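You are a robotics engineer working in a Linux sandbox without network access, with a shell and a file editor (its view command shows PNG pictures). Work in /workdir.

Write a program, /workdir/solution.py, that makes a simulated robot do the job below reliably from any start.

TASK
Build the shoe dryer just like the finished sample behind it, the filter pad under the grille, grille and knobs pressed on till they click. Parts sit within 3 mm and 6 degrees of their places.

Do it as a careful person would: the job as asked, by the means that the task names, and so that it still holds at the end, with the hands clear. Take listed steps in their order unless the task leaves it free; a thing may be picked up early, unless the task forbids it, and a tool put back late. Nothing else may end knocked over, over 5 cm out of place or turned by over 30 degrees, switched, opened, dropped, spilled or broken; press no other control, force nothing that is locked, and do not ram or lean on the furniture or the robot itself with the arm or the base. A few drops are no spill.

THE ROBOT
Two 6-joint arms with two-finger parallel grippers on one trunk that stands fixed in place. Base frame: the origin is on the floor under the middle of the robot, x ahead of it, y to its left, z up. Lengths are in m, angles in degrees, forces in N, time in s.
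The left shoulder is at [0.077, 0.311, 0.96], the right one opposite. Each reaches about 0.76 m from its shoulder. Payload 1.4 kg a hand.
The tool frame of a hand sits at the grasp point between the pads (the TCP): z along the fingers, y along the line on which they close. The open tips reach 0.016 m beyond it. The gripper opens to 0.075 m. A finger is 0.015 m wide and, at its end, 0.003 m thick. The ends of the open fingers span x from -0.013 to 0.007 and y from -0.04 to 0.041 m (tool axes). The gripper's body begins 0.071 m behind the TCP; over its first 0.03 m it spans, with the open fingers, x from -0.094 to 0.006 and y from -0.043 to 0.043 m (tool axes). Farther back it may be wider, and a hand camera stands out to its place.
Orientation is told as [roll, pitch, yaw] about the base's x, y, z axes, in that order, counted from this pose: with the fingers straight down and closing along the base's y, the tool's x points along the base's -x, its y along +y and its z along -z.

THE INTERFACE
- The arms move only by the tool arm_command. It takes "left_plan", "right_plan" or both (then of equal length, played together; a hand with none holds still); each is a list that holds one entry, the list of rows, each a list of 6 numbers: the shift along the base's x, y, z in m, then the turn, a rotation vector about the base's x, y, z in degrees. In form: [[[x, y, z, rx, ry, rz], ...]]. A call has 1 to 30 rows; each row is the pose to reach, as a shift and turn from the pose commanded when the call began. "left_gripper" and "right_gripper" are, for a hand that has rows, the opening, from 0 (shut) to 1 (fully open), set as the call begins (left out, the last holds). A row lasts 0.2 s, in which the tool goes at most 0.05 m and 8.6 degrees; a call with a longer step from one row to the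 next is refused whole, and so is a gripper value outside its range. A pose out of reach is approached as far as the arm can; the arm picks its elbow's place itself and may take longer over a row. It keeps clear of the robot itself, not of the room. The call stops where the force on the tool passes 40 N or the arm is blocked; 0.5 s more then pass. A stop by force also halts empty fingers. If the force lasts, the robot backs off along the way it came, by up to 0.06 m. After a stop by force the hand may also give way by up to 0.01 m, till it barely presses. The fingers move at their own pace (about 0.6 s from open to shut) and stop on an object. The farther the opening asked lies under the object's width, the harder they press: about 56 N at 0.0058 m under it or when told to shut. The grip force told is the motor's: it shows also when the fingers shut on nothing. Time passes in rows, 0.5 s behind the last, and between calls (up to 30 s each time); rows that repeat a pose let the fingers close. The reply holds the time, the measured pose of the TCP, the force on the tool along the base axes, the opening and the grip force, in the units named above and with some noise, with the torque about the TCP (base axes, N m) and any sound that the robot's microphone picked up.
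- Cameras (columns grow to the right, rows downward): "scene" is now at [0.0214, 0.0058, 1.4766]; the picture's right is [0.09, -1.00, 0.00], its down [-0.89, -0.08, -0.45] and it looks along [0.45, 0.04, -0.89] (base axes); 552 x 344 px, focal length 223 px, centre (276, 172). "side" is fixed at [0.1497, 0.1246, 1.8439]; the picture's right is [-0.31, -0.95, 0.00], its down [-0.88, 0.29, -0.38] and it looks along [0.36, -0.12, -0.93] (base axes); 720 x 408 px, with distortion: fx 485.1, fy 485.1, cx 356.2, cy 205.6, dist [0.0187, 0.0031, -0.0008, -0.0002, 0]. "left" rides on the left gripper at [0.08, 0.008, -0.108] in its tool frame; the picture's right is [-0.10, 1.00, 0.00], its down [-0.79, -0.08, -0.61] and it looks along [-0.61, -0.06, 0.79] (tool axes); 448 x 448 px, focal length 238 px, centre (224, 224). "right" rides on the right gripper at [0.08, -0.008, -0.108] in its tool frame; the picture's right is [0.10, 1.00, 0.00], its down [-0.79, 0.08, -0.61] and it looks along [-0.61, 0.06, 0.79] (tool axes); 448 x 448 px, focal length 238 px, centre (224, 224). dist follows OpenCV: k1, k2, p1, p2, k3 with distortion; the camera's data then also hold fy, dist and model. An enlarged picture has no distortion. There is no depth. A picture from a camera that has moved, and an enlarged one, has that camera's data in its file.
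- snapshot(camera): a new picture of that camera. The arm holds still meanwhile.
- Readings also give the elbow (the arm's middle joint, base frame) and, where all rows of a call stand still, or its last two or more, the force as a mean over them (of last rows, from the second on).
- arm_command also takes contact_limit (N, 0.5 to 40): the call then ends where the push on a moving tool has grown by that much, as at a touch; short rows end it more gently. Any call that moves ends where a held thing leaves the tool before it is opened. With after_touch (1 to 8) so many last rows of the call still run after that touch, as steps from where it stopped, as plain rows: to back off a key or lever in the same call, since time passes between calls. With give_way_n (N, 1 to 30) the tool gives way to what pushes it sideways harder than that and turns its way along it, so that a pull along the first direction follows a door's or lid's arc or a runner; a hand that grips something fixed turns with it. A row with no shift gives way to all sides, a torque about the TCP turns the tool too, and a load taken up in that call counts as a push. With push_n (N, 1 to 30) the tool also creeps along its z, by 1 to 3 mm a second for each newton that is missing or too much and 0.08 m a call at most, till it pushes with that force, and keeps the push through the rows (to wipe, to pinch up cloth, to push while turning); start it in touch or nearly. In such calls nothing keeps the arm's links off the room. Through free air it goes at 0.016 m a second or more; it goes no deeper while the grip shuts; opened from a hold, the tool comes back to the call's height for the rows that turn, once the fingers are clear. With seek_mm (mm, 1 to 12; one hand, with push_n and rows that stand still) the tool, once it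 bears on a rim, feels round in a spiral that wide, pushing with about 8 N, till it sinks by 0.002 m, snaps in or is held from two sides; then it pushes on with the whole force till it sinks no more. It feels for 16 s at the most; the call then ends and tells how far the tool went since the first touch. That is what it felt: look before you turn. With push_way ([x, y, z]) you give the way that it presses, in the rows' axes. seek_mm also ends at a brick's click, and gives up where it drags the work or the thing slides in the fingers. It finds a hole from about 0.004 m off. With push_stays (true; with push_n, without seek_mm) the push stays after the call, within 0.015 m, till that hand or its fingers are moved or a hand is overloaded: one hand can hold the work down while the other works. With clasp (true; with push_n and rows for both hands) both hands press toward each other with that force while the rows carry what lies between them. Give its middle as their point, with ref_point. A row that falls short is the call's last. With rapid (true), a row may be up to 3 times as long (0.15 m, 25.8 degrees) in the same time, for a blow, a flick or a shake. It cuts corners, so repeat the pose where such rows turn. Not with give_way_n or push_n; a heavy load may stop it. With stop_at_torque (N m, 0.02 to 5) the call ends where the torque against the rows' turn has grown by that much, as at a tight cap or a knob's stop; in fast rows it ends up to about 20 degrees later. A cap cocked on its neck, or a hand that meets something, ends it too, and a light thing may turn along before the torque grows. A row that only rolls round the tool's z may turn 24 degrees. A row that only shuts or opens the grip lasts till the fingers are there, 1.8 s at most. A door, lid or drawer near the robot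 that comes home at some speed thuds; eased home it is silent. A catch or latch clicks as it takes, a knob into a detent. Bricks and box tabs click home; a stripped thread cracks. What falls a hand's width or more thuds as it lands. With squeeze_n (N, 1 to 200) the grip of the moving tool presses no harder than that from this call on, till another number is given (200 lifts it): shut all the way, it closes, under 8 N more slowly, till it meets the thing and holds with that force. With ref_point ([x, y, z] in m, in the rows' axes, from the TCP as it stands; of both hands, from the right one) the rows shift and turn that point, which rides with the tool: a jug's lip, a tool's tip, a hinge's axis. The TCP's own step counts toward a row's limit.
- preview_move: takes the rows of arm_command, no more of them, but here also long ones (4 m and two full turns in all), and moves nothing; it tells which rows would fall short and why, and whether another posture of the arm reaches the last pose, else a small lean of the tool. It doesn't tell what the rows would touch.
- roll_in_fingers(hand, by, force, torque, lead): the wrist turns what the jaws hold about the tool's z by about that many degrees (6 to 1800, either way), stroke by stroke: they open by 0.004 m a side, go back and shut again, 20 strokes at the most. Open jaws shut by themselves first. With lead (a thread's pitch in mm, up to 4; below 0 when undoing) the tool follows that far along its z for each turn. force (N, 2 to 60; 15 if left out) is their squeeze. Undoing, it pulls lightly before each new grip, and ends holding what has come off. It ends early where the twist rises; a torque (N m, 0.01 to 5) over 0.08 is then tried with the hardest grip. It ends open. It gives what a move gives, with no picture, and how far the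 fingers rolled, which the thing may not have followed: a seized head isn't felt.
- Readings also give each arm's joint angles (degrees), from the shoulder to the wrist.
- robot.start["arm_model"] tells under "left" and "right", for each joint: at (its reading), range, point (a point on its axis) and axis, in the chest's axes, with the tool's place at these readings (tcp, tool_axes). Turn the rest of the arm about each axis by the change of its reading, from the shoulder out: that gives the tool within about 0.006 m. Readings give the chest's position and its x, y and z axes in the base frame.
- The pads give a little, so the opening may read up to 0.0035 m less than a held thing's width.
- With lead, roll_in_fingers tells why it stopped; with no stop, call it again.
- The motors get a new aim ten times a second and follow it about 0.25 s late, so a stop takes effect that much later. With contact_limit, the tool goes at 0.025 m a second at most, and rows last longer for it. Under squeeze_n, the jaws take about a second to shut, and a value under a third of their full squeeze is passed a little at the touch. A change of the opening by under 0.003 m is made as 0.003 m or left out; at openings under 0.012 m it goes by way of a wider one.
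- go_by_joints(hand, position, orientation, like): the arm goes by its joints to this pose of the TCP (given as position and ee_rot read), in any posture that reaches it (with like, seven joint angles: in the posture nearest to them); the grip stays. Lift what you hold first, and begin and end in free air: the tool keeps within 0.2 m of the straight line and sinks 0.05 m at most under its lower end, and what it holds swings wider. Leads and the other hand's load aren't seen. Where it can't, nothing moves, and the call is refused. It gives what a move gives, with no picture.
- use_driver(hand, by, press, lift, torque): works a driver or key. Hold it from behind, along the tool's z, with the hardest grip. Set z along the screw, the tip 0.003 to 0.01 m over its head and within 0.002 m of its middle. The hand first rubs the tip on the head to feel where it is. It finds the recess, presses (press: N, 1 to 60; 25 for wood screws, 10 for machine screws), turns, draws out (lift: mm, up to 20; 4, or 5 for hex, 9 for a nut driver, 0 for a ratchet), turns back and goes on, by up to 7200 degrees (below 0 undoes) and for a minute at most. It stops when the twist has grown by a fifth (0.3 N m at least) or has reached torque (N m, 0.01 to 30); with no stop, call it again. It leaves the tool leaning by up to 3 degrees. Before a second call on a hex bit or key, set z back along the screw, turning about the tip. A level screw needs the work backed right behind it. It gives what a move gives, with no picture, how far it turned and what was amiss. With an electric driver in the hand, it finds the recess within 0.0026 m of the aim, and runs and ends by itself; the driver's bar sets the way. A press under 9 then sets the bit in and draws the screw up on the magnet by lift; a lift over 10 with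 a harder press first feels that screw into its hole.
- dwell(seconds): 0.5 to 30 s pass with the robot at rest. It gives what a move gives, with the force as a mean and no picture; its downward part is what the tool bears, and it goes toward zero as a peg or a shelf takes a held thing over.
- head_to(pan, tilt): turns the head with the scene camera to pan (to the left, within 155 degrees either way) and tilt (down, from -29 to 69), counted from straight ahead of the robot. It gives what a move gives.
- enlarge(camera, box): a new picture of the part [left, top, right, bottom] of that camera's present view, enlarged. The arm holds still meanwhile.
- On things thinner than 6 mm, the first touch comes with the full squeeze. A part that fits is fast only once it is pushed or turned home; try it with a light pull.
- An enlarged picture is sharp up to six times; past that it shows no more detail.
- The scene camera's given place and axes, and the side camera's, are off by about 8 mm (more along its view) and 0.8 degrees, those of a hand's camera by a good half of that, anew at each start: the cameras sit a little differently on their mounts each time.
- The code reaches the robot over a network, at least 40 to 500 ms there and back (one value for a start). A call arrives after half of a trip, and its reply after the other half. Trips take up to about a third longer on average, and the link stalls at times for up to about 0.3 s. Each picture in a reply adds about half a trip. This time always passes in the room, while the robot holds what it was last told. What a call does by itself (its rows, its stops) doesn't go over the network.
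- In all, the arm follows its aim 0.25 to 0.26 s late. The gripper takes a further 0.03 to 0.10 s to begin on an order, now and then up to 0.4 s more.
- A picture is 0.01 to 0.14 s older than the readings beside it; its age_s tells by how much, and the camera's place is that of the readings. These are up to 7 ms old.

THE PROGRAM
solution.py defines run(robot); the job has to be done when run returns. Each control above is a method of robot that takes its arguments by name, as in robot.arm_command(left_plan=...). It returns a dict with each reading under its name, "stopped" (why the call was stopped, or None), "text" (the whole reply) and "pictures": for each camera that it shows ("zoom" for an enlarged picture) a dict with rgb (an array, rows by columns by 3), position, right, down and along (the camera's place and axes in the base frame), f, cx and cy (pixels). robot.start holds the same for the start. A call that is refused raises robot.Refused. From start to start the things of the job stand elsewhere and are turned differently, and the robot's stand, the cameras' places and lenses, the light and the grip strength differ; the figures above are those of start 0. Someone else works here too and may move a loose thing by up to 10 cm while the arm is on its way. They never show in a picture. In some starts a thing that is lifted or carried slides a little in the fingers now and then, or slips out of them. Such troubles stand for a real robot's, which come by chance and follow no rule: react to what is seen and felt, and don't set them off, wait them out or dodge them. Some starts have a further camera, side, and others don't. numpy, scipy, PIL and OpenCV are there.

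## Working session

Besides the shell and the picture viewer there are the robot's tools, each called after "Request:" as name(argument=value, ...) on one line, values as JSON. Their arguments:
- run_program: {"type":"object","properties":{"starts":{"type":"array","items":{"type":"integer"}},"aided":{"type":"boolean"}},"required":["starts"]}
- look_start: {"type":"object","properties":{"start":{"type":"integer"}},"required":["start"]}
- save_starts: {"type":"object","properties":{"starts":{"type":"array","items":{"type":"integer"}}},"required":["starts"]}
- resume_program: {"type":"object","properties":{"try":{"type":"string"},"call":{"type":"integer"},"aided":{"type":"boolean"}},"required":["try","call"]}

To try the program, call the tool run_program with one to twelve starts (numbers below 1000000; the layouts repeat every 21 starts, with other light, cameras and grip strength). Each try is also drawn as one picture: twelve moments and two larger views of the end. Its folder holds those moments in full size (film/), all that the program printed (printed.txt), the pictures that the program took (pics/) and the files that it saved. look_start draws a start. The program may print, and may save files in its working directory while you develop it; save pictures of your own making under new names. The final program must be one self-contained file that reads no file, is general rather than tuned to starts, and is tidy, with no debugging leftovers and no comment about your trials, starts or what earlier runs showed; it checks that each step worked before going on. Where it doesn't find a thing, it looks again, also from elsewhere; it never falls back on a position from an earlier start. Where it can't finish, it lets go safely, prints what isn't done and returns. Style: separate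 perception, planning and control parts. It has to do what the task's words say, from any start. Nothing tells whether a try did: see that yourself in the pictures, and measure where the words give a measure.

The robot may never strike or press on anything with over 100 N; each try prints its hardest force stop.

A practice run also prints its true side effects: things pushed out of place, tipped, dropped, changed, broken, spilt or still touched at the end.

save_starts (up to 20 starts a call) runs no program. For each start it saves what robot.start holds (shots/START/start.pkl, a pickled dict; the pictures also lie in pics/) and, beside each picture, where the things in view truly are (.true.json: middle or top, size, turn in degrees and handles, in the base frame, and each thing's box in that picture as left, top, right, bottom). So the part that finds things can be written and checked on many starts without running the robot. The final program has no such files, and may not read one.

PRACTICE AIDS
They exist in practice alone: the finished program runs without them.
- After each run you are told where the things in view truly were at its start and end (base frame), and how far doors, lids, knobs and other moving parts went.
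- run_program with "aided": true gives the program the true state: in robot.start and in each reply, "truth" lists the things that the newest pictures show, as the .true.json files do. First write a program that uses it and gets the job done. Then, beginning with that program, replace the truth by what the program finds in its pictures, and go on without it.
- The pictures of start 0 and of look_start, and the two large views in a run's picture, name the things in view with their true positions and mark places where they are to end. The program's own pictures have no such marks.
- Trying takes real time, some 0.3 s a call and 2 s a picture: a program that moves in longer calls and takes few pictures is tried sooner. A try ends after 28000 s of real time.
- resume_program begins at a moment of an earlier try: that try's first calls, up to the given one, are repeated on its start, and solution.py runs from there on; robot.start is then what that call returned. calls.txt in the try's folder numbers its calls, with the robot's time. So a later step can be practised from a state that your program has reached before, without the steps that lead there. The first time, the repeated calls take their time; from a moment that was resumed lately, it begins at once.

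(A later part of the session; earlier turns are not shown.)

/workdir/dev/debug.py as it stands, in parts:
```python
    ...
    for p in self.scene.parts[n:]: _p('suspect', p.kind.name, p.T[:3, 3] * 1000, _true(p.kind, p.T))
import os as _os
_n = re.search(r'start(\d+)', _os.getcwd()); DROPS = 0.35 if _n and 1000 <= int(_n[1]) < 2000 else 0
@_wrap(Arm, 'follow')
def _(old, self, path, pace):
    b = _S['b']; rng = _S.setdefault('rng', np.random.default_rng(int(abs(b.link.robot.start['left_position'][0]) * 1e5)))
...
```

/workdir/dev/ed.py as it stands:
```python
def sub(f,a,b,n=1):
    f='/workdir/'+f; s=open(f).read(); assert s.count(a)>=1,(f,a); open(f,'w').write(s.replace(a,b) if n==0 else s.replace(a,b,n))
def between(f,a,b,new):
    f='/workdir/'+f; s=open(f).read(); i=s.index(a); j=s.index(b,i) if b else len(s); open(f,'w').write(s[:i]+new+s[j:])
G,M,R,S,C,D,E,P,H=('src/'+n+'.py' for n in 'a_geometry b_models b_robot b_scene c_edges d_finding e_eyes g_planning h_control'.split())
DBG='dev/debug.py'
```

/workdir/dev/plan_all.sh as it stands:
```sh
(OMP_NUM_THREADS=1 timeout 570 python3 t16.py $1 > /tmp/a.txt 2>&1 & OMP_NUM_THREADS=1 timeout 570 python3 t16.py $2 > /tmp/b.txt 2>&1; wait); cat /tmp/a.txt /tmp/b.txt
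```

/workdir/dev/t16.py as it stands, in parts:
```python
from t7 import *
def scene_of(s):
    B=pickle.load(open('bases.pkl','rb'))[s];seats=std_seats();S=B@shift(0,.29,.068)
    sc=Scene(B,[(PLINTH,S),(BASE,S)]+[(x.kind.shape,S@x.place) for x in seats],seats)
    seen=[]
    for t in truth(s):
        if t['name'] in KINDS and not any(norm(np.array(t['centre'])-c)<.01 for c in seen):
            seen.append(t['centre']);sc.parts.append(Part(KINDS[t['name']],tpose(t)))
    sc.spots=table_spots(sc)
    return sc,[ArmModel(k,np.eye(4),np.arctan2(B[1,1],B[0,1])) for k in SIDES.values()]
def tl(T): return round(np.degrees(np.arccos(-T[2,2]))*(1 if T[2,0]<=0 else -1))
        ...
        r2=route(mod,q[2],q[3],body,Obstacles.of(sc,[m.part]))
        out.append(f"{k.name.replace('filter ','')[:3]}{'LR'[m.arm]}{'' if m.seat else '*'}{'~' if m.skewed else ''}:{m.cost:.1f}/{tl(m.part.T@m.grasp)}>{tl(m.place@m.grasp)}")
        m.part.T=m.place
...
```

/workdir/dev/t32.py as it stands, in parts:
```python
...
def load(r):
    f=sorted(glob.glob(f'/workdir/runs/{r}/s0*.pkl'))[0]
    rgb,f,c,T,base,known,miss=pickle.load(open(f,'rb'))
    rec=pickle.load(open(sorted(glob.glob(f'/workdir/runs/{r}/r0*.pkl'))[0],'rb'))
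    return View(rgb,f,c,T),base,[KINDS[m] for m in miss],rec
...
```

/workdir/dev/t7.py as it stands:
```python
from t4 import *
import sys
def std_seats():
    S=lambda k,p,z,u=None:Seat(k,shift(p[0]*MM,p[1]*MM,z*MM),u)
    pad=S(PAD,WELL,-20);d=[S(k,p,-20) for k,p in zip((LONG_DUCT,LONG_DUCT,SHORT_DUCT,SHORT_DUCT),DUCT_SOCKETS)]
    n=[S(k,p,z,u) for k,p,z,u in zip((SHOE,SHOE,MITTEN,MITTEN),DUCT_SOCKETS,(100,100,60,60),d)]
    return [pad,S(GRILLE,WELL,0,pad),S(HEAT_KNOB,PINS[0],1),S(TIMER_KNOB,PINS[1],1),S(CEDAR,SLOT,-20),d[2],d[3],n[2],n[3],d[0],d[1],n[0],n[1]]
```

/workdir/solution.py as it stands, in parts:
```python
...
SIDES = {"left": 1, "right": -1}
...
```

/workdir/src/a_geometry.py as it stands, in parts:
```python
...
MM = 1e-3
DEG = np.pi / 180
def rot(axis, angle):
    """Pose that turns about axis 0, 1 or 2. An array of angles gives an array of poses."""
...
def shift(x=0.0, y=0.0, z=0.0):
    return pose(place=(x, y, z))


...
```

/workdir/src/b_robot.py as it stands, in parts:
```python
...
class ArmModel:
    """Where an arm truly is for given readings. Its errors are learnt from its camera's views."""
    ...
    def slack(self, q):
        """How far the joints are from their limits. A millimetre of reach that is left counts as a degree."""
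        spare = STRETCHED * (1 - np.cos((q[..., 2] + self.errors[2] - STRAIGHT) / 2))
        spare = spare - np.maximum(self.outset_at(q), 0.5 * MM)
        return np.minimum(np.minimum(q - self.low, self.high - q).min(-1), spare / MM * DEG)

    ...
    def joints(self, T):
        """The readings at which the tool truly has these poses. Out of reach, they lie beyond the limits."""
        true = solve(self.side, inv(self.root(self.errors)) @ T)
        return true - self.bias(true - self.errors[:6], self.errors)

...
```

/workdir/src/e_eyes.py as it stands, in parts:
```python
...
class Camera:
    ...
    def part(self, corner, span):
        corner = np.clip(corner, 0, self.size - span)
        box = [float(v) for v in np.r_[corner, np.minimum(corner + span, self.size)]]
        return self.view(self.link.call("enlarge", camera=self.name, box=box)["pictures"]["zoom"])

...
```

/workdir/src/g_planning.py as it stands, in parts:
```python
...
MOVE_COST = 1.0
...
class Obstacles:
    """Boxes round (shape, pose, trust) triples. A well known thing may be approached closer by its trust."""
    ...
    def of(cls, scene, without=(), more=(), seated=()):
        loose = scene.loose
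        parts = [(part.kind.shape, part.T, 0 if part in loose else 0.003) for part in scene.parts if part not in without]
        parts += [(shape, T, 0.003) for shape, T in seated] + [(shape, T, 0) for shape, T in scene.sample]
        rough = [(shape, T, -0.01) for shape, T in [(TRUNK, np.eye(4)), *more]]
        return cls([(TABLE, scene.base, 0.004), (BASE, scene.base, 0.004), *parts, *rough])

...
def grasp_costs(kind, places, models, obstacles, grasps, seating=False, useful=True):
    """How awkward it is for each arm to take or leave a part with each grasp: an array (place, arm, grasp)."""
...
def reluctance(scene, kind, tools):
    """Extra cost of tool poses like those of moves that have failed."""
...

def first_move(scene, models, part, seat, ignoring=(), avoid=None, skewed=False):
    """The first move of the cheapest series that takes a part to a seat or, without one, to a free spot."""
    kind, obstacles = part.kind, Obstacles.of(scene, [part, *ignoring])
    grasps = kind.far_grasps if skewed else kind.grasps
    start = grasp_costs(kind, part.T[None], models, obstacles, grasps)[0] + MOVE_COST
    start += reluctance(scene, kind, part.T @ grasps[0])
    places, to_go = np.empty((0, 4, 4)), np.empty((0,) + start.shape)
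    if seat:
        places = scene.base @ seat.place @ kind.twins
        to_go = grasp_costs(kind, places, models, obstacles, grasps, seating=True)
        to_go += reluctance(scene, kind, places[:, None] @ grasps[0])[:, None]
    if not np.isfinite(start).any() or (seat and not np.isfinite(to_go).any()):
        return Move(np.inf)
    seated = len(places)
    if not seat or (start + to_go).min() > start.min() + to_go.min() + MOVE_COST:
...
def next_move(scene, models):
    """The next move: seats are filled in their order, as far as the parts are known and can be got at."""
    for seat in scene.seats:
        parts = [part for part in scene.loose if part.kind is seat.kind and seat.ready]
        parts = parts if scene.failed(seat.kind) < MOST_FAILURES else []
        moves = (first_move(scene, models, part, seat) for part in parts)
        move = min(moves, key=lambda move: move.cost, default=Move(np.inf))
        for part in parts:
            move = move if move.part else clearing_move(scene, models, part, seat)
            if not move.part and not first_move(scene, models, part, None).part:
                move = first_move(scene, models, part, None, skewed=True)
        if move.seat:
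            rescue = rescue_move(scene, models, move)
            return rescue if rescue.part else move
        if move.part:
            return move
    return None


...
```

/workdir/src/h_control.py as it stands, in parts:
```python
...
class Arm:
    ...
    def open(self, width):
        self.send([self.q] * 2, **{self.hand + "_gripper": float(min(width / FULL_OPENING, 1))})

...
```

```bash
cd /workdir/dev && cat > e1.py <<'EOF'
from ed import *
sub(P,'''def first_move(scene, models, part, seat, ignoring=(), avoid=None, skewed=False):
    """The first move of the cheapest series that takes a part to a seat or, without one, to a free spot."""
    kind, obstacles = part.kind, Obstacles.of(scene, [part, *ignoring])
    grasps = kind.far_grasps if skewed else kind.grasps
    start = grasp_costs(kind, part.T[None], models, obstacles, grasps)[0] + MOVE_COST
    start += reluctance(scene, kind, part.T @ grasps[0])
''','''def pick_costs(scene, models, part, obstacles, grasps):
    costs = grasp_costs(part.kind, part.T[None], models, obstacles, grasps)[0]
    return costs + reluctance(scene, part.kind, part.T @ grasps[0])


def is_remote(scene, models, part):
    """Tells whether a part is much easier to take with a far grasp than with a proper one."""
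    obstacles = Obstacles.of(scene, [part])
    proper = pick_costs(scene, models, part, obstacles, part.kind.grasps).min()
    return proper > MOVE_COST and proper > pick_costs(scene, models, part, obstacles, part.kind.far_grasps).min() + MOVE_COST


def first_move(scene, models, part, seat, ignoring=(), avoid=None, skewed=False):
    """The first move of the cheapest series that takes a part to a seat or, without one, to a free spot."""
    kind, obstacles = part.kind, Obstacles.of(scene, [part, *ignoring])
    grasps = kind.far_grasps if skewed else kind.grasps
    start = pick_costs(scene, models, part, obstacles, grasps) + MOVE_COST
''')
sub(P,'''            if not move.part and not first_move(scene, models, part, None).part:
                move = first_move(scene, models, part, None, skewed=True)
''','''            if move.part in (None, part) and is_remote(scene, models, part):
                fetch = first_move(scene, models, part, None, skewed=True)
                move = fetch if fetch.part else move
''')
sub('dev/t16.py',"B=pickle.load(open('bases.pkl','rb'))[s];seats=std_seats();S=B@shift(0,.29,.068)","B=pickle.load(open('bases.pkl','rb'))[s];B=shift(*BASES.get(s,B[:2,3]),.79)@rot(2,(-45 if s==3 else -90)*DEG);seats=std_seats();S=B@shift(0,.29,.0695)")
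sub('dev/t16.py',"def scene_of(s):","""import os
BASES={0:(.52,.03),2:(.52,-.12),4:(.52,-.02),6:(.52,-.02),5:(.57,-.07),1:(.57,-.17),13:(.57,-.17),7:(.62,-.12),12:(.62,-.12),8:(.47,-.27),9:(.52,.08),17:(.52,.08),10:(.52,-.07),11:(.57,-.02),14:(.62,-.02),19:(.52,.03),3:(.417,.46)}
C=float(os.environ.get('C',0))
def scene_of(s):""")
sub('dev/t16.py',"    return sc,[ArmModel(k,np.eye(4),np.arctan2(B[1,1],B[0,1])) for k in SIDES.values()]","""    M=[ArmModel(k,np.eye(4),np.arctan2(B[1,1],B[0,1])) for k in SIDES.values()]
    for m in M: m.errors[9]=C*MM; m.errors[3]=C/3.9*DEG; m.outset=np.array([(C+2.5)*MM,0])
    return sc,M""")
sub('dev/t16.py',">{tl(m.place@m.grasp)}\")",">{tl(m.place@m.grasp)}\"+(f'[{mod.slack(mod.joints(m.part.T@m.grasp))/DEG:.0f}]' if mod.slack(mod.joints(m.part.T@m.grasp))<8*DEG else ''))")
EOF
python3 e1.py; nproc; for c in 0 18 -12; do echo C=$c; C=$c bash plan_all.sh "14 11" "9 12"; done
```

```text
2
C=0
14 13 25s 18 padR:2.2/45>45 griL:3.5/30>30 heaL:2.9/45>45 timR:1.7/25>25 cedR:1.6/35>35 shoR:1.5/50>50 lonR*:1.0/15>15 shoL*:4.6/65>65 shoR:1.3/40>40 mitL*:2.6/15>15 mitR:1.6/50>50 mitR:3.1/45>45 lonL:1.5/50>50 lonR:2.0/60>60 shoL:1.6/50>50 shoR*~:4.3/58>58 shoL*:3.5/0>0 shoL:2.5/55>55
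11 13 25s 18 padL:1.8/30>30 griL:2.1/-15>-15 heaL:2.0/35>35 timR:1.5/15>15 cedR*~:4.3/55>55 cedL:1.3/35>35 shoR:1.3/40>40 shoL*:2.6/45>45 shoR:1.1/30>30 mitL*:2.3/0>0 mitR:1.3/40>40 mitR*:3.7/40>40 mitR:1.4/35>35 lonL:1.3/40>40 lonR:1.8/50>50 shoL:1.4/45>45 shoR*:2.5/0>0 shoL:1.5/50>50
9 13 22s 15 padL:1.4/0>0 griL:1.6/0>0 heaL:1.4/-5>-5 timR:1.4/-5>-5 cedR:1.3/35>35 shoL:1.1/30>30 shoR:1.2/35>35 mitL:1.4/45>45 mitL*:3.5/45>45 mitR:1.4/35>35 lonL:1.0/20>20 lonR:2.6/70>70 shoL:1.1/25>25 shoR*:4.2/55>55 shoL:1.1/30>30
12 13 16s 16 padR:1.9/30>30 griL:4.6/45>45 heaR:1.9/30>30 timR:1.5/20>20 cedR:1.2/25>25 shoR:1.8/40>40 shoL*:2.2/20>20 shoR:1.2/35>35 mitR:1.4/45>45 mitL*:4.0/60>60 mitR:1.5/40>40 lonR:2.6/65>65 lonR*:3.0/45>45 lonR:1.7/45>45 shoR:1.9/55>55 shoR:1.5/50>50
C=18
14 13 26s 18 padR:2.2/45>45 griL:3.5/30>30 heaL:2.9/45>45 timR:1.7/25>25 cedR:1.6/35>35 shoR:1.5/50>50 lonR*:1.0/10>10 shoL*:4.6/65>65 shoR:1.3/40>40 mitL*:2.6/15>15 mitR:1.6/50>50 mitR:2.1/45>45 lonL:1.5/50>50 lonR:2.0/60>60 shoL:1.7/50>50 shoR*~:4.3/58>58 shoL*:3.5/0>0 shoL:2.5/55>55
11 13 24s 18 padL:1.8/30>30 griL:2.2/-20>-20 heaL:2.0/35>35 timR:1.5/15>15 cedR*~:4.3/55>55 cedL:1.3/35>35 shoR:1.3/40>40 shoL*:2.6/45>45 shoR:1.1/30>30 mitL*:2.4/0>0 mitR:1.4/40>40 mitR*:3.8/40>40 mitR:1.4/35>35 lonL:1.3/40>40 lonR:1.8/50>50 shoL:1.4/45>45 shoR*:2.5/0>0 shoL:1.5/50>50
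9 13 24s 15 padL:1.4/0>0 griL:1.6/0>0 heaL:1.3/0>0 timR:1.4/-5>-5 cedR:1.3/35>35 shoL:1.1/30>30 shoR:1.2/35>35 mitL:1.4/45>45 mitL*:3.5/45>45 mitR:1.5/40>40 lonL:1.0/20>20 lonR:2.6/70>70 shoL:1.1/25>25 shoR*:4.2/55>55 shoL:1.1/30>30
12 13 16s 16 padR:1.9/30>30 griL:4.7/45>45 heaR:1.9/30>30 timR:1.5/20>20 cedR:1.2/25>25 shoR:1.3/40>40 shoL*:2.2/20>20 shoR:1.2/35>35 mitR:1.4/45>45 mitL*:4.0/60>60 mitR:1.5/40>40 lonR:2.5/65>65 lonR*:3.0/45>45 lonR:1.7/45>45 shoR:2.0/55>55 shoR:1.5/50>50
C=-12
14 13 23s 18 padR:2.3/50>50 griL:3.9/35>35 heaL:2.9/45>45 timR:1.8/30>30 cedR:2.0/40>40 shoR:1.5/50>50 lonR*:1.0/20>20 shoL*:4.9/65>65 shoR:1.4/45>45 mitL*:2.7/20>20 mitR:1.7/55>55 mitR:3.6/45>45 lonL:1.5/50>50 lonR:2.0/60>60 shoL:1.8/55>55 shoR*~:6.4/60>60 shoL*:3.7/0>0 shoL:2.7/55>55
11 13 23s 18 padL:1.9/35>35 griL:2.1/-15>-15 heaL:2.0/35>35 timR:1.5/20>20 cedR*~:5.1/58>58 cedL:1.3/35>35 shoR:1.3/40>40 shoL*:2.7/45>45 shoR:1.2/35>35 mitL*:2.4/0>0 mitR:1.4/45>45 mitR*:4.6/45>45 mitR:1.5/40>40 lonL:1.3/40>40 lonR:1.8/50>50 shoL:1.4/45>45 shoR*:2.6/0>0 shoL:1.6/50>50
9 13 25s 15 padL:1.5/5>5 griL:1.6/0>0 heaL:1.5/15>15 timR:1.5/-15>-15 cedR:1.4/35>35 shoL:1.1/30>30 shoR:1.2/35>35 mitL:1.4/45>45 mitL*:3.8/45>45 mitR:1.5/40>40 lonL:1.0/20>20 lonR:2.9/75>75 shoL:1.1/25>25 shoR*:5.3/60>60 shoL:1.1/30>30
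12 13 20s 19 padR:2.0/35>35 griL:5.2/45>45 heaR:2.0/35>35 timR:1.6/20>20 cedR:1.3/30>30 shoR*:2.3/15>15 shoR:1.3/40>40 shoL*:2.3/25>25 shoR:1.3/40>40 mitR:1.4/45>45 mitL*~:3.0/61>61 mitL*:3.9/45>45 mitR:1.5/40>40 lonL*:2.7/10>10 lonR:1.7/55>55 lonR*:3.0/45>45 lonR:1.8/50>50 shoR:2.5/55>55 shoR:1.7/50>50
```

```bash
cd /workdir; ls; wc -l src/*.py; cat dev/build.sh; cat dev/ed.py
```

```text
dev
log.txt
pics
runs
shots
solution.py
src
start0
v
   144 src/a_geometry.py
   264 src/b_models.py
   221 src/b_robot.py
    94 src/b_scene.py
   220 src/c_edges.py
   359 src/d_finding.py
   308 src/e_eyes.py
   388 src/g_planning.py
   497 src/h_control.py
  2495 total
#!/bin/bash
# build.sh [clean]  -> /workdir/solution.py
cd /workdir
cat src/[a-z]_*.py > solution.py
[ "$1" = clean ] || cat dev/debug.py >> solution.py
[ -n "$2" ] && cat "$2" >> solution.py
python3 -c "import solution" && wc -l solution.py
def sub(f,a,b,n=1):
    f='/workdir/'+f; s=open(f).read(); assert s.count(a)>=1,(f,a); open(f,'w').write(s.replace(a,b) if n==0 else s.replace(a,b,n))
def between(f,a,b,new):
    f='/workdir/'+f; s=open(f).read(); i=s.index(a); j=s.index(b,i) if b else len(s); open(f,'w').write(s[:i]+new+s[j:])
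G,M,R,S,C,D,E,P,H=('src/'+n+'.py' for n in 'a_geometry b_models b_robot b_scene c_edges d_finding e_eyes g_planning h_control'.split())
DBG='dev/debug.py'
```

```bash
cd /workdir; cat src/h_control.py
```

```text
# ======================================================================================================
# Control
# ======================================================================================================


class Setback(Exception):
    """A step didn't work out. The builder looks at the table anew and goes on from there."""


class Arm:
    """Moves one arm to true poses."""

    def __init__(self, link, hand, model):
        self.link, self.hand, self.model = link, hand, model
        self.clicked = False
        self.start_over()

    def start_over(self):
        self.command, self.q = self.link.tool(self.hand), self.link.joints(self.hand)
        self.lags = []   # by how much the joints have stayed behind their commands hereabouts

    @property
    def aim(self):
        return self.model.tool(self.q)

    @property
    def tool(self):
        return self.model.tool(self.link.joints(self.hand))

    @property
    def opening(self):
        return self.link.opening(self.hand)

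    @property
    def push(self):
        return self.link.reply[self.hand + "_ft_force"][2]

    def efforts(self, qs, pace, degrees):
        """How many rows each step between joint angles takes, at a pace and a turn per row.

        A nearly stretched arm swings if its elbow moves fast, though the hand's way is short.
        """
        tools = chain(self.model.side, qs)[-1]
        turns = Rotation.from_matrix(tools[1:, :3, :3] @ tools[:-1, :3, :3].swapaxes(1, 2)).magnitude()
        bending = abs(np.diff(np.log(np.maximum(qs[:, 2] - STRAIGHT, 5 * DEG))))
        ways = norm(np.diff(tools[:, :3, 3], axis=0))
        return np.max([ways / pace, turns / (degrees * DEG), bending / (0.025 * degrees)], axis=0) + 1e-9

    def send(self, qs, **options):
        self.q, lag = qs[-1], np.mean(self.lags[-4:], axis=0) if self.lags else 0
        qs = np.vstack([solve(self.model.side, self.command), self.model.within_reach(np.add(qs, lag))])
        counts = np.ceil(self.efforts(qs, 0.042, 7.5)).astype(int)
        qs = np.vstack([np.linspace(a, b, count + 1)[1:] for a, b, count in zip(qs, qs[1:], counts)])
        for poses in np.split(chain(self.model.side, qs)[-1], range(30, len(qs), 30)):
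            rows = [(difference(self.command, T) / spread(1000, 1)).tolist() for T in poses]
            try:
                reply = self.link.call("arm_command", **{self.hand + "_plan": [rows]}, **options)
            except self.link.robot.Refused as refusal:
                raise Setback(f"a move was refused ({refusal})") from refusal
            self.command = poses[-1]
            self.clicked |= bool(re.search(r"heard:.*(snap|click)", reply["text"]))
            if reply["stopped"]:
                self.start_over()
                raise Setback(f"the {self.hand} arm was stopped ({reply['stopped']})")

    def follow(self, path, pace):
        """Goes through joint angles, easing in and out, by at most `pace` a row."""
        path, rows, self.lags = np.vstack([self.q, path]), [], []
        for start, end in zip(path, path[1:]):
            effort = np.r_[0, np.cumsum(self.efforts(np.linspace(start, end, 40), pace, 6.5))]
            steps = np.r_[0.5, np.ones(int(effort[-1])), 0.5, 0.2]
            marks = np.cumsum(steps) / steps.sum() * effort[-1]
            rows.append(start + np.interp(marks, effort, np.linspace(0, 1, 40))[:, None] * (end - start))
        self.send(np.vstack(rows + [path[-1]] * 2))

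    def line(self, start, end, pace):
        step = difference(start, end)
        count = int(max(norm(step[:3]) / pace, norm(step[3:]) / (3 * DEG))) + 1
        return self.model.joints(np.array([moved(start, step * min(k / count, 1)) for k in range(1, count + 2)]))

    def glide(self, T, pace=0.008):
        """Goes to a true pose in a straight line."""
        self.send(self.line(self.aim, T, pace))

    def come_to(self, T, way, tolerance):
        """Comes to a true pose along the direction `way`, till the readings are within a tolerance in x, y and z.

        Sticking joints don't follow small corrections, so each attempt makes the same run-up, and allows for the mean
        lag of the earlier ones. The very first stops short, as the lag isn't known yet.
        """
        goal = self.model.tool(self.model.within_reach(self.model.joints(T)))
        for count in range(6):
            aim = goal if self.lags else shift(*-0.006 * way) @ goal
            start = shift(*-0.018 * way) @ aim
            self.send(np.vstack([self.line(self.aim, start, 0.01), self.line(start, aim, 0.005)]))
            if not is_near(self.link.tool(self.hand), self.command, 0.04, 12):
                raise Setback(f"the {self.hand} arm doesn't follow its command")
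            self.lags.append(solve(self.model.side, self.command) - self.link.joints(self.hand))
            if (abs(difference(self.tool, goal)[:3]) < np.multiply(tolerance, 1 + max(count - 2, 0) / 3)).all():
                return

    def press_till_click(self, sideways):
        """Presses down on what the hand bears on, harder and harder."""
        touching, per_newton = self.q, pressing(self.model.side, self.link.joints(self.hand), sideways)
        for force in range(3, 37, 3):
            if self.clicked or self.push > 33:
                break
            self.send(touching + np.minimum(force + np.arange(-2, 3), force)[:, None] * per_newton)
        self.send(np.linspace(self.q, touching, 6))

    def open(self, width):
        self.send([self.q] * 2, **{self.hand + "_gripper": float(min(width / FULL_OPENING, 1))})

    def shut(self, squeeze):
        self.send([self.q] * 6, squeeze_n=squeeze, **{self.hand + "_gripper": 0.0})


@dataclass
class Load:
    """A part in a hand."""
    arm: Arm
    kind: Kind
    hold: np.ndarray     # its pose in the tool's frame
    width: float
    planned: np.ndarray  # the hold that it was meant to have
    origin: np.ndarray   # the pose from which it was taken

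    @property
    def held(self):
        return self.arm.opening > 0.6 * self.width - 0.002

    def check(self):
        if not self.held:
            raise Setback(f"the {self.kind.name} has left the fingers")


def attempt(step, *arguments):
    """Tells whether a step went through."""
    try:
        step(*arguments)
    except Setback as setback:
        print(f"Setback: {setback}.")
        return False
    return True


class Builder:
    def __init__(self, robot):
        self.link = Link(robot)
        self.eyes = Eyes(self.link)
        self.arms = {hand: Arm(self.link, hand, model) for hand, model in self.eyes.models.items()}
        self.rests = {hand: parked(model) for hand, model in self.eyes.models.items()}
        self.working, self.load = [], None

    @property
    def scene(self):
        return self.eyes.scene

    # ---- getting about

    def obstacles(self, arm):
        other = [thing for hand in SIDES if hand != arm.hand for thing in self.eyes.arm_things(hand)]
        return Obstacles.of(self.scene, more=other)

    def travel(self, arm, q):
        if abs(q - arm.q).max() < 1.5 * DEG:
            return
        load = self.load if self.load and self.load.arm is arm else None
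        body = laden(load.kind, load.hold, arm.opening) if load else hand_spheres(arm.opening)
        path = route(arm.model, arm.q, q, body, self.obstacles(arm)) if self.scene else [arm.q, q]
        if path is None:
            raise Setback("there is no clear way for the arm")
        arm.follow(path[1:], 0.028 if load else 0.038)
        if load:
            load.check()

    def back_off(self, arm):
        if self.load and self.load.arm is arm and self.load.held:
            arm.glide(shift(z=LIFT) @ arm.aim)
        elif abs(self.rests[arm.hand] - arm.q).max() > 1.5 * DEG:
            arm.open(arm.opening + 0.008)
            arm.glide(shift(*-0.045 * approach_of(arm.aim)) @ arm.aim)

    def put_away(self):
        load = self.load
        if load and load.held:
            self.check_hold()
            place = resting_place(self.scene, load.arm.model, load.kind, load.hold, load.width, load.arm.tool)
            self.put_down(load.origin if place is None else place)
        self.load = None
        for hand, arm in self.arms.items():
            self.travel(arm, self.rests[hand])

    def park(self, troubled=False):
        """Gets both hands empty and out of the way, from whatever state they are in."""
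        for _ in range(4):
            for arm in self.arms.values() if troubled else ():
                attempt(self.back_off, arm)
            troubled = not attempt(self.put_away)
            if not troubled:
                return
        raise Setback("the arms can't get clear")

    # ---- getting to know the table

    def prepare(self):
        self.park()
        pan, tilt = self.link.reply["head pan, tilt"]
        for turn in (0, 10, -10, 35, -35, 70, -70):
            if turn:
                self.eyes.aim_head(pan + turn, tilt)
            if self.eyes.discover():
                break
        else:
            raise Setback("the base and its sample aren't in sight")
        for hand, arm in self.arms.items():
            self.rests[hand] = out_of_sight(arm.model, self.scene.work_points, self.eyes.head_pose)
        self.park()
        self.eyes.survey()
        self.park(not attempt(self.look_past_arms))
        for arm in self.arms.values():
            self.park(not attempt(self.calibrate, arm))
            if len(arm.model.sightings) >= 3:
                self.working.append(arm)
        for arm in self.working:
            arm.model.outset = arm.model.errors[9:11] - np.mean([other.model.drift for other in self.working], axis=0)
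        self.park(not attempt(self.look_by_hand))
        self.scene.spots = table_spots(self.scene)

    def calibrate(self, arm):
        views = []
        for q in viewpoints(arm.model, self.scene.base[:3, 3], self.obstacles(arm), 11):
            if len(arm.model.sightings) < 7:
                self.travel(arm, q)
                views.append(self.eyes.calibrate(arm.hand))
        if arm.model.sightings:
            self.eyes.find_fingertips(arm.hand, views)

    def look_past_arms(self):
        """Looks for missing parts where the parked arms hide the table."""
        points, eye = self.scene.work_points, self.eyes.head_pose
        for hand, arm in self.arms.items():
            behind = points[hidden_by_arm(arm.model, arm.q, points, eye)]
            if self.scene.missing() and len(behind):
                self.travel(arm, out_of_sight(arm.model, behind, eye, swings=(95, 40, 0, -30)))
                self.eyes.survey()
                self.travel(arm, self.rests[hand])

    def look_by_hand(self):
        """Looks for missing parts with the hands' cameras."""
        for x, y in itertools.product((0, -0.2, 0.2, -0.4, 0.4), (0.12, -0.1)):
            target = apply(self.scene.base, np.array([[x, y, -0.04]]))[0]
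            for arm in sorted(self.working, key=lambda arm: norm(shoulder_of(arm.model.side)[:3, 3] - target))[:1]:
                for q in viewpoints(arm.model, target, self.obstacles(arm), 2):
                    if self.scene.missing():
                        self.travel(arm, q)
                        self.eyes.search_by_hand(arm.hand)
                self.travel(arm, self.rests[arm.hand])

    def inspect(self, part):
        """Looks at a doubtful part with the head and with a hand."""
        eyes, point = self.eyes, middle_of(part.kind.shape, part.T)
        above = eyes.surroundings(eyes.head, point, part.kind)
        options = lookouts(self.scene.things([part]), [arm.model for arm in self.working], point, above.T[:3, 3],
                           [self.obstacles(arm) for arm in self.working])
        if options:
            number, q = options[(part.unseen + len(self.scene.phantoms)) % min(len(options), 3)]
            self.travel(self.working[number], q)
            eyes.examine(self.working[number].hand, part, above)

    # ---- handling one part

    def confirm(self, arm, part, reach):
        """Updates a part's pose from the hand's camera. Tells whether it was seen."""
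        T = self.eyes.part_on_table(arm.hand, part, reach)
        if T is not None:
            before, part.T = part.T, T
            if not is_near(T, before, 0.012, 20):
                raise Setback(f"the {part.kind.name} stands otherwise than planned")
        return T is not None

    def reach_for(self, arm, move):
        """Brings the open fingers round a part."""
        part, opening = move.part, opening_for(move.width, PICK_GAP)
        arm.open(opening)
        self.travel(arm, arm.model.joints(backed_off(part.kind, part.T, part.T @ move.grasp)))
        if not self.confirm(arm, part, 0.015):
            part.unseen, part.doubtful = part.unseen + 1, True
            if part.unseen < 3:
                raise Setback(f"the {part.kind.name} isn't where it was")

        # With little room beside the fingers, they are lined up just over the part first.
        gap = (opening - move.width) / 2
        tight = gap < 0.005
        over, way = (shift(z=0.013), -np.array(UP)) if tight else (np.eye(4), approach_of(part.T @ move.grasp))
        for count in range(5):
            arm.come_to(over @ part.T @ move.grasp, way, [min(gap / 4, 0.0015)] * 2 + [0.0018])
            self.confirm(arm, part, 0.004)
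            error = difference(arm.tool, over @ part.T @ move.grasp)
            if (abs(error[:3] @ arm.tool[:3, :3]) < np.array([0.003, gap / 2.5, 0.003]) * (1 + count / 5)).all():
                break
        else:
            raise Setback(f"the fingers don't get round the {part.kind.name}")
        if tight:
            arm.glide(inv(over) @ arm.aim, 0.004)

    def pick(self, arm, move):
        part, kind, scene = move.part, move.part.kind, self.scene
        self.reach_for(arm, move)
        hold = squared(inv(arm.tool) @ part.T, move.grasp, move.skewed)
        arm.shut(kind.squeeze)
        if not (0.4 if move.skewed else 0.7) * move.width - 0.002 < arm.opening < move.width + 0.004:
            part.doubtful = True
            arm.open(opening_for(move.width, PICK_GAP))
            raise Setback(f"the {kind.name} isn't in the fingers as planned")
        scene.remove(part)
        self.load = Load(arm, kind, hold, arm.opening, inv(move.grasp), part.T)
        arm.glide(shift(z=LIFT + scene.sunk(part)) @ arm.aim)
        self.check_hold(range(-45, 46, 9) if move.skewed else (0,))

    def check_hold(self, turns=(0,)):
        load = self.load
        load.check()
        hold = self.eyes.hold_of(load.arm.hand, load.kind, load.hold, turns)
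        if hold is not None:
            load.hold = hold

    def has_room(self, place, seating=False):
        """Tells whether the load can be brought to a place, even if it has shifted in the fingers."""
        load = self.load
        costs = placing_costs(self.scene, load.arm.model, load.kind, load.hold, load.width, place[None], seating)
        return is_near(inv(load.hold), inv(load.planned), 0.005, 6) or np.isfinite(costs[0])

    def need_room(self, place, seating=False):
        if not self.has_room(place, seating):
            raise Setback(f"the {self.load.kind.name} has shifted too far in the fingers")

    def put_down(self, place):
        """Stands the load about as at `place`."""
        load, arm, kind = self.load, self.load.arm, self.load.kind
        level = kind.shape.lowest(place)
        self.travel(arm, arm.model.joints(shift(z=LIFT) @ place @ inv(load.hold)))
        self.check_hold()
        as_held = arm.tool @ load.hold
        T = levelled(kind, as_held, level)
        if not (is_near(T, as_held, np.inf, 30) and self.has_room(T)):
            T = shift(z=level - kind.shape.lowest(as_held)) @ as_held
        arm.come_to(shift(z=0.003) @ T @ inv(load.hold), -np.array(UP), [0.004, 0.004, 0.009])
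        arm.glide(shift(z=T[2, 3] - (arm.tool @ load.hold)[2, 3] - 0.006) @ arm.aim, 0.004)
        part = self.release(levelled(kind, arm.tool @ load.hold, self.scene.level), PICK_GAP)
        part.doubtful = not (kind.is_upright(load.origin) and kind.is_upright(as_held))

    def release(self, T, gap):
        load, arm = self.load, self.load.arm
        part = Part(load.kind, T)
        self.scene.parts.append(part)
        self.load = None
        arm.open(opening_for(load.width + 0.001, gap))
        arm.glide(backed_off(load.kind, T, arm.aim))
        return part

    def sight(self, seat, learn=False):
        """The load's pose and the pose that it is to have in the seat."""
        load = self.load
        load.check()
        seen = self.eyes.at_seat(load.arm.hand, seat, hold=load.hold, learn=learn)
        if seen is None:
            raise Setback(f"the {load.kind.name} can't be made out in the fingers")
        T, goal, load.hold = seen
        self.need_room(goal, seating=True)
        return T, goal

    def line_up(self, seat, offset, learn):
        """Brings the load just over its seat's rim, till the cameras find it in line. Returns its height."""
        arm, kind = self.load.arm, self.load.kind
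        over = shift(*offset, kind.entry + 0.004)
        (T, goal), aims = self.sight(seat, learn), []
        for count in range(8):
            error = difference(T, over @ goal)
            error[5] *= kind.turns <= 2
            aim = moved(T, error) @ inv(T) @ arm.tool

            # The joints' play scatters where the load comes to rest, so aims that nearly agree are averaged.
            aims = [other for other in aims[-2:] if count > 1 and is_near(other, aim, 0.003, 1.5)] + [aim]
            aim = moved(aim, np.mean([difference(aim, other) for other in aims], axis=0))
            if arm.model.slack(arm.model.joints(aim)) < -4 * DEG:
                break
            arm.come_to(aim, -np.array(UP), [0.0005, 0.0005, 0.002])
            T, goal = self.sight(seat)
            off = difference(over @ goal, T)
            in_line = norm(off[:2]) < (0.8 + 0.25 * count) * MM and abs(off[2]) < 0.003
            if in_line and is_near(T, goal, np.inf, 1.5 + 0.3 * count, kind.turns > 2):
                return T[2, 3] - goal[2, 3]
        raise Setback(f"the {kind.name} can't be lined up with its seat")

    def lower(self, height, count):
        """Lowers the load into its seat. Tells whether it went home."""
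        arm, kind = self.load.arm, self.load.kind
        top, start, way = arm.aim, arm.tool[2, 3], height - kind.drop
        arm.clicked = False
        if kind.drop:
            arm.glide(shift(z=-way - 0.002) @ top, 0.004)
            return start - arm.tool[2, 3] > way - 0.004
        on_rim = max(kind.entry - (0.003 if kind.clicks else 0.007), 0.005)
        for beyond in np.arange(0.008, 0.03 if kind.clicks else 0.06, 0.012):
            stopped = not attempt(arm.glide, shift(z=-way - beyond) @ top, 0.004)
            left = way - (start - arm.tool[2, 3])
            near = left < (on_rim if kind.clicks else 0.0015)
            if near or stopped or (left > on_rim and beyond > 0.015) or arm.push > 16:
                break
        if kind.clicks and near and not stopped:
            attempt(arm.press_till_click, 0.65 + 0.15 * count)
        arm.glide(shift(z=arm.tool[2, 3] - start - 0.005) @ top, 0.015)
        return arm.clicked if kind.clicks else left < 0.0035

    def is_in(self, seat):
        """Looks whether the whole foot of a load that is to fall the rest of its way has entered its seat."""
        load = self.load
        seen = self.eyes.at_seat(load.arm.hand, seat, hold=load.hold)
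        return seen is None or np.sort(apply(seen[0], load.kind.shape.corners)[:, 2])[3] < self.scene.base[2, 3] - MM

    def insert(self, seat, place):
        load, arm, kind = self.load, self.load.arm, self.load.kind
        self.need_room(place, seating=True)
        self.travel(arm, arm.model.joints(shift(z=kind.entry + LIFT - kind.drop) @ place @ inv(load.hold)))

        # A slanting hand pushes forward as it bears on a rim, and the likeliest error is one of depth in its view.
        behind, (x, y) = -1.2 * MM * arm.aim[:2, 2], unit(arm.model.camera(arm.q)[:2, 2]) * 1.4 * MM
        for count, offset in enumerate([(0, 0), (-x, -y), (x, y), (-x, -y), (-y, x), (y, -x)]):
            height = self.line_up(seat, behind + offset, learn=count == 0)
            hover = arm.aim
            if self.lower(height, count) and (not kind.drop or self.is_in(seat)):
                break
            arm.glide(shift(z=0.015) @ hover)
        else:
            raise Setback(f"the {kind.name} doesn't go home")
        part = self.release(self.scene.home(seat, arm.tool @ load.hold), RELEASE_GAP)
        seen = self.eyes.at_seat(arm.hand, seat, part=part)
        if seen is None and not kind.clicks:
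            self.scene.remove(part)
            raise Setback(f"the {kind.name} isn't seen in its seat")
        if not (kind.clicks or is_seated(kind, *seen[:2])):
            part.T, part.doubtful = seen[0], True
            raise Setback(f"the {kind.name} doesn't sit right")
        seat.part = part

    def carry_out(self, move):
        self.pick(self.working[move.arm], move)
        if move.seat:
            self.insert(move.seat, move.place)
        else:
            place = levelled(move.part.kind, move.place @ move.grasp @ self.load.hold, self.scene.level)
            self.need_room(place)
            self.put_down(place)

    # ---- the whole job

    def build(self):
        self.prepare()
        scene, idle = self.scene, 0
        for _ in range(MOST_MOVES):
            if not scene.open_seats or not self.working or idle == 4:
                return
            for part in [part for part in scene.loose if part.doubtful]:
                self.park(not attempt(self.inspect, part))
            move, missing = next_move(scene, [arm.model for arm in self.working]), len(scene.missing())
            idle = 0 if move else idle + 1
            if idle == 3:
                scene.phantoms.clear()
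            if move and not attempt(self.carry_out, move):
                scene.failures.append((move.part.kind, move.part.T @ move.grasp, move.place @ move.grasp))
                self.park(troubled=True)
            self.park()
            self.eyes.survey()
            if len(scene.missing()) > (missing if move else 0):
                self.park(not (attempt(self.look_past_arms) and attempt(self.look_by_hand)))

    def finish(self, troubled):
        """Lets go of what is still held, takes the hands away and tells what isn't done."""
        if not attempt(self.park, troubled) and self.load:
            attempt(self.load.arm.open, self.load.width + 2 * PICK_GAP)
        if not self.scene:
            print("Not done: nothing is assembled.")
        elif self.scene.open_seats:
            print("Not done: " + ", ".join(seat.kind.name for seat in self.scene.open_seats) + ".")
        else:
            print("The shoe dryer is built.")


def run(robot):
    builder, built = Builder(robot), False
    try:
        built = attempt(builder.build)
    except (robot.Refused, ValueError) as problem:
        print(f"Stopping: {problem}.")
    finally:
        builder.finish(troubled=not built)
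```

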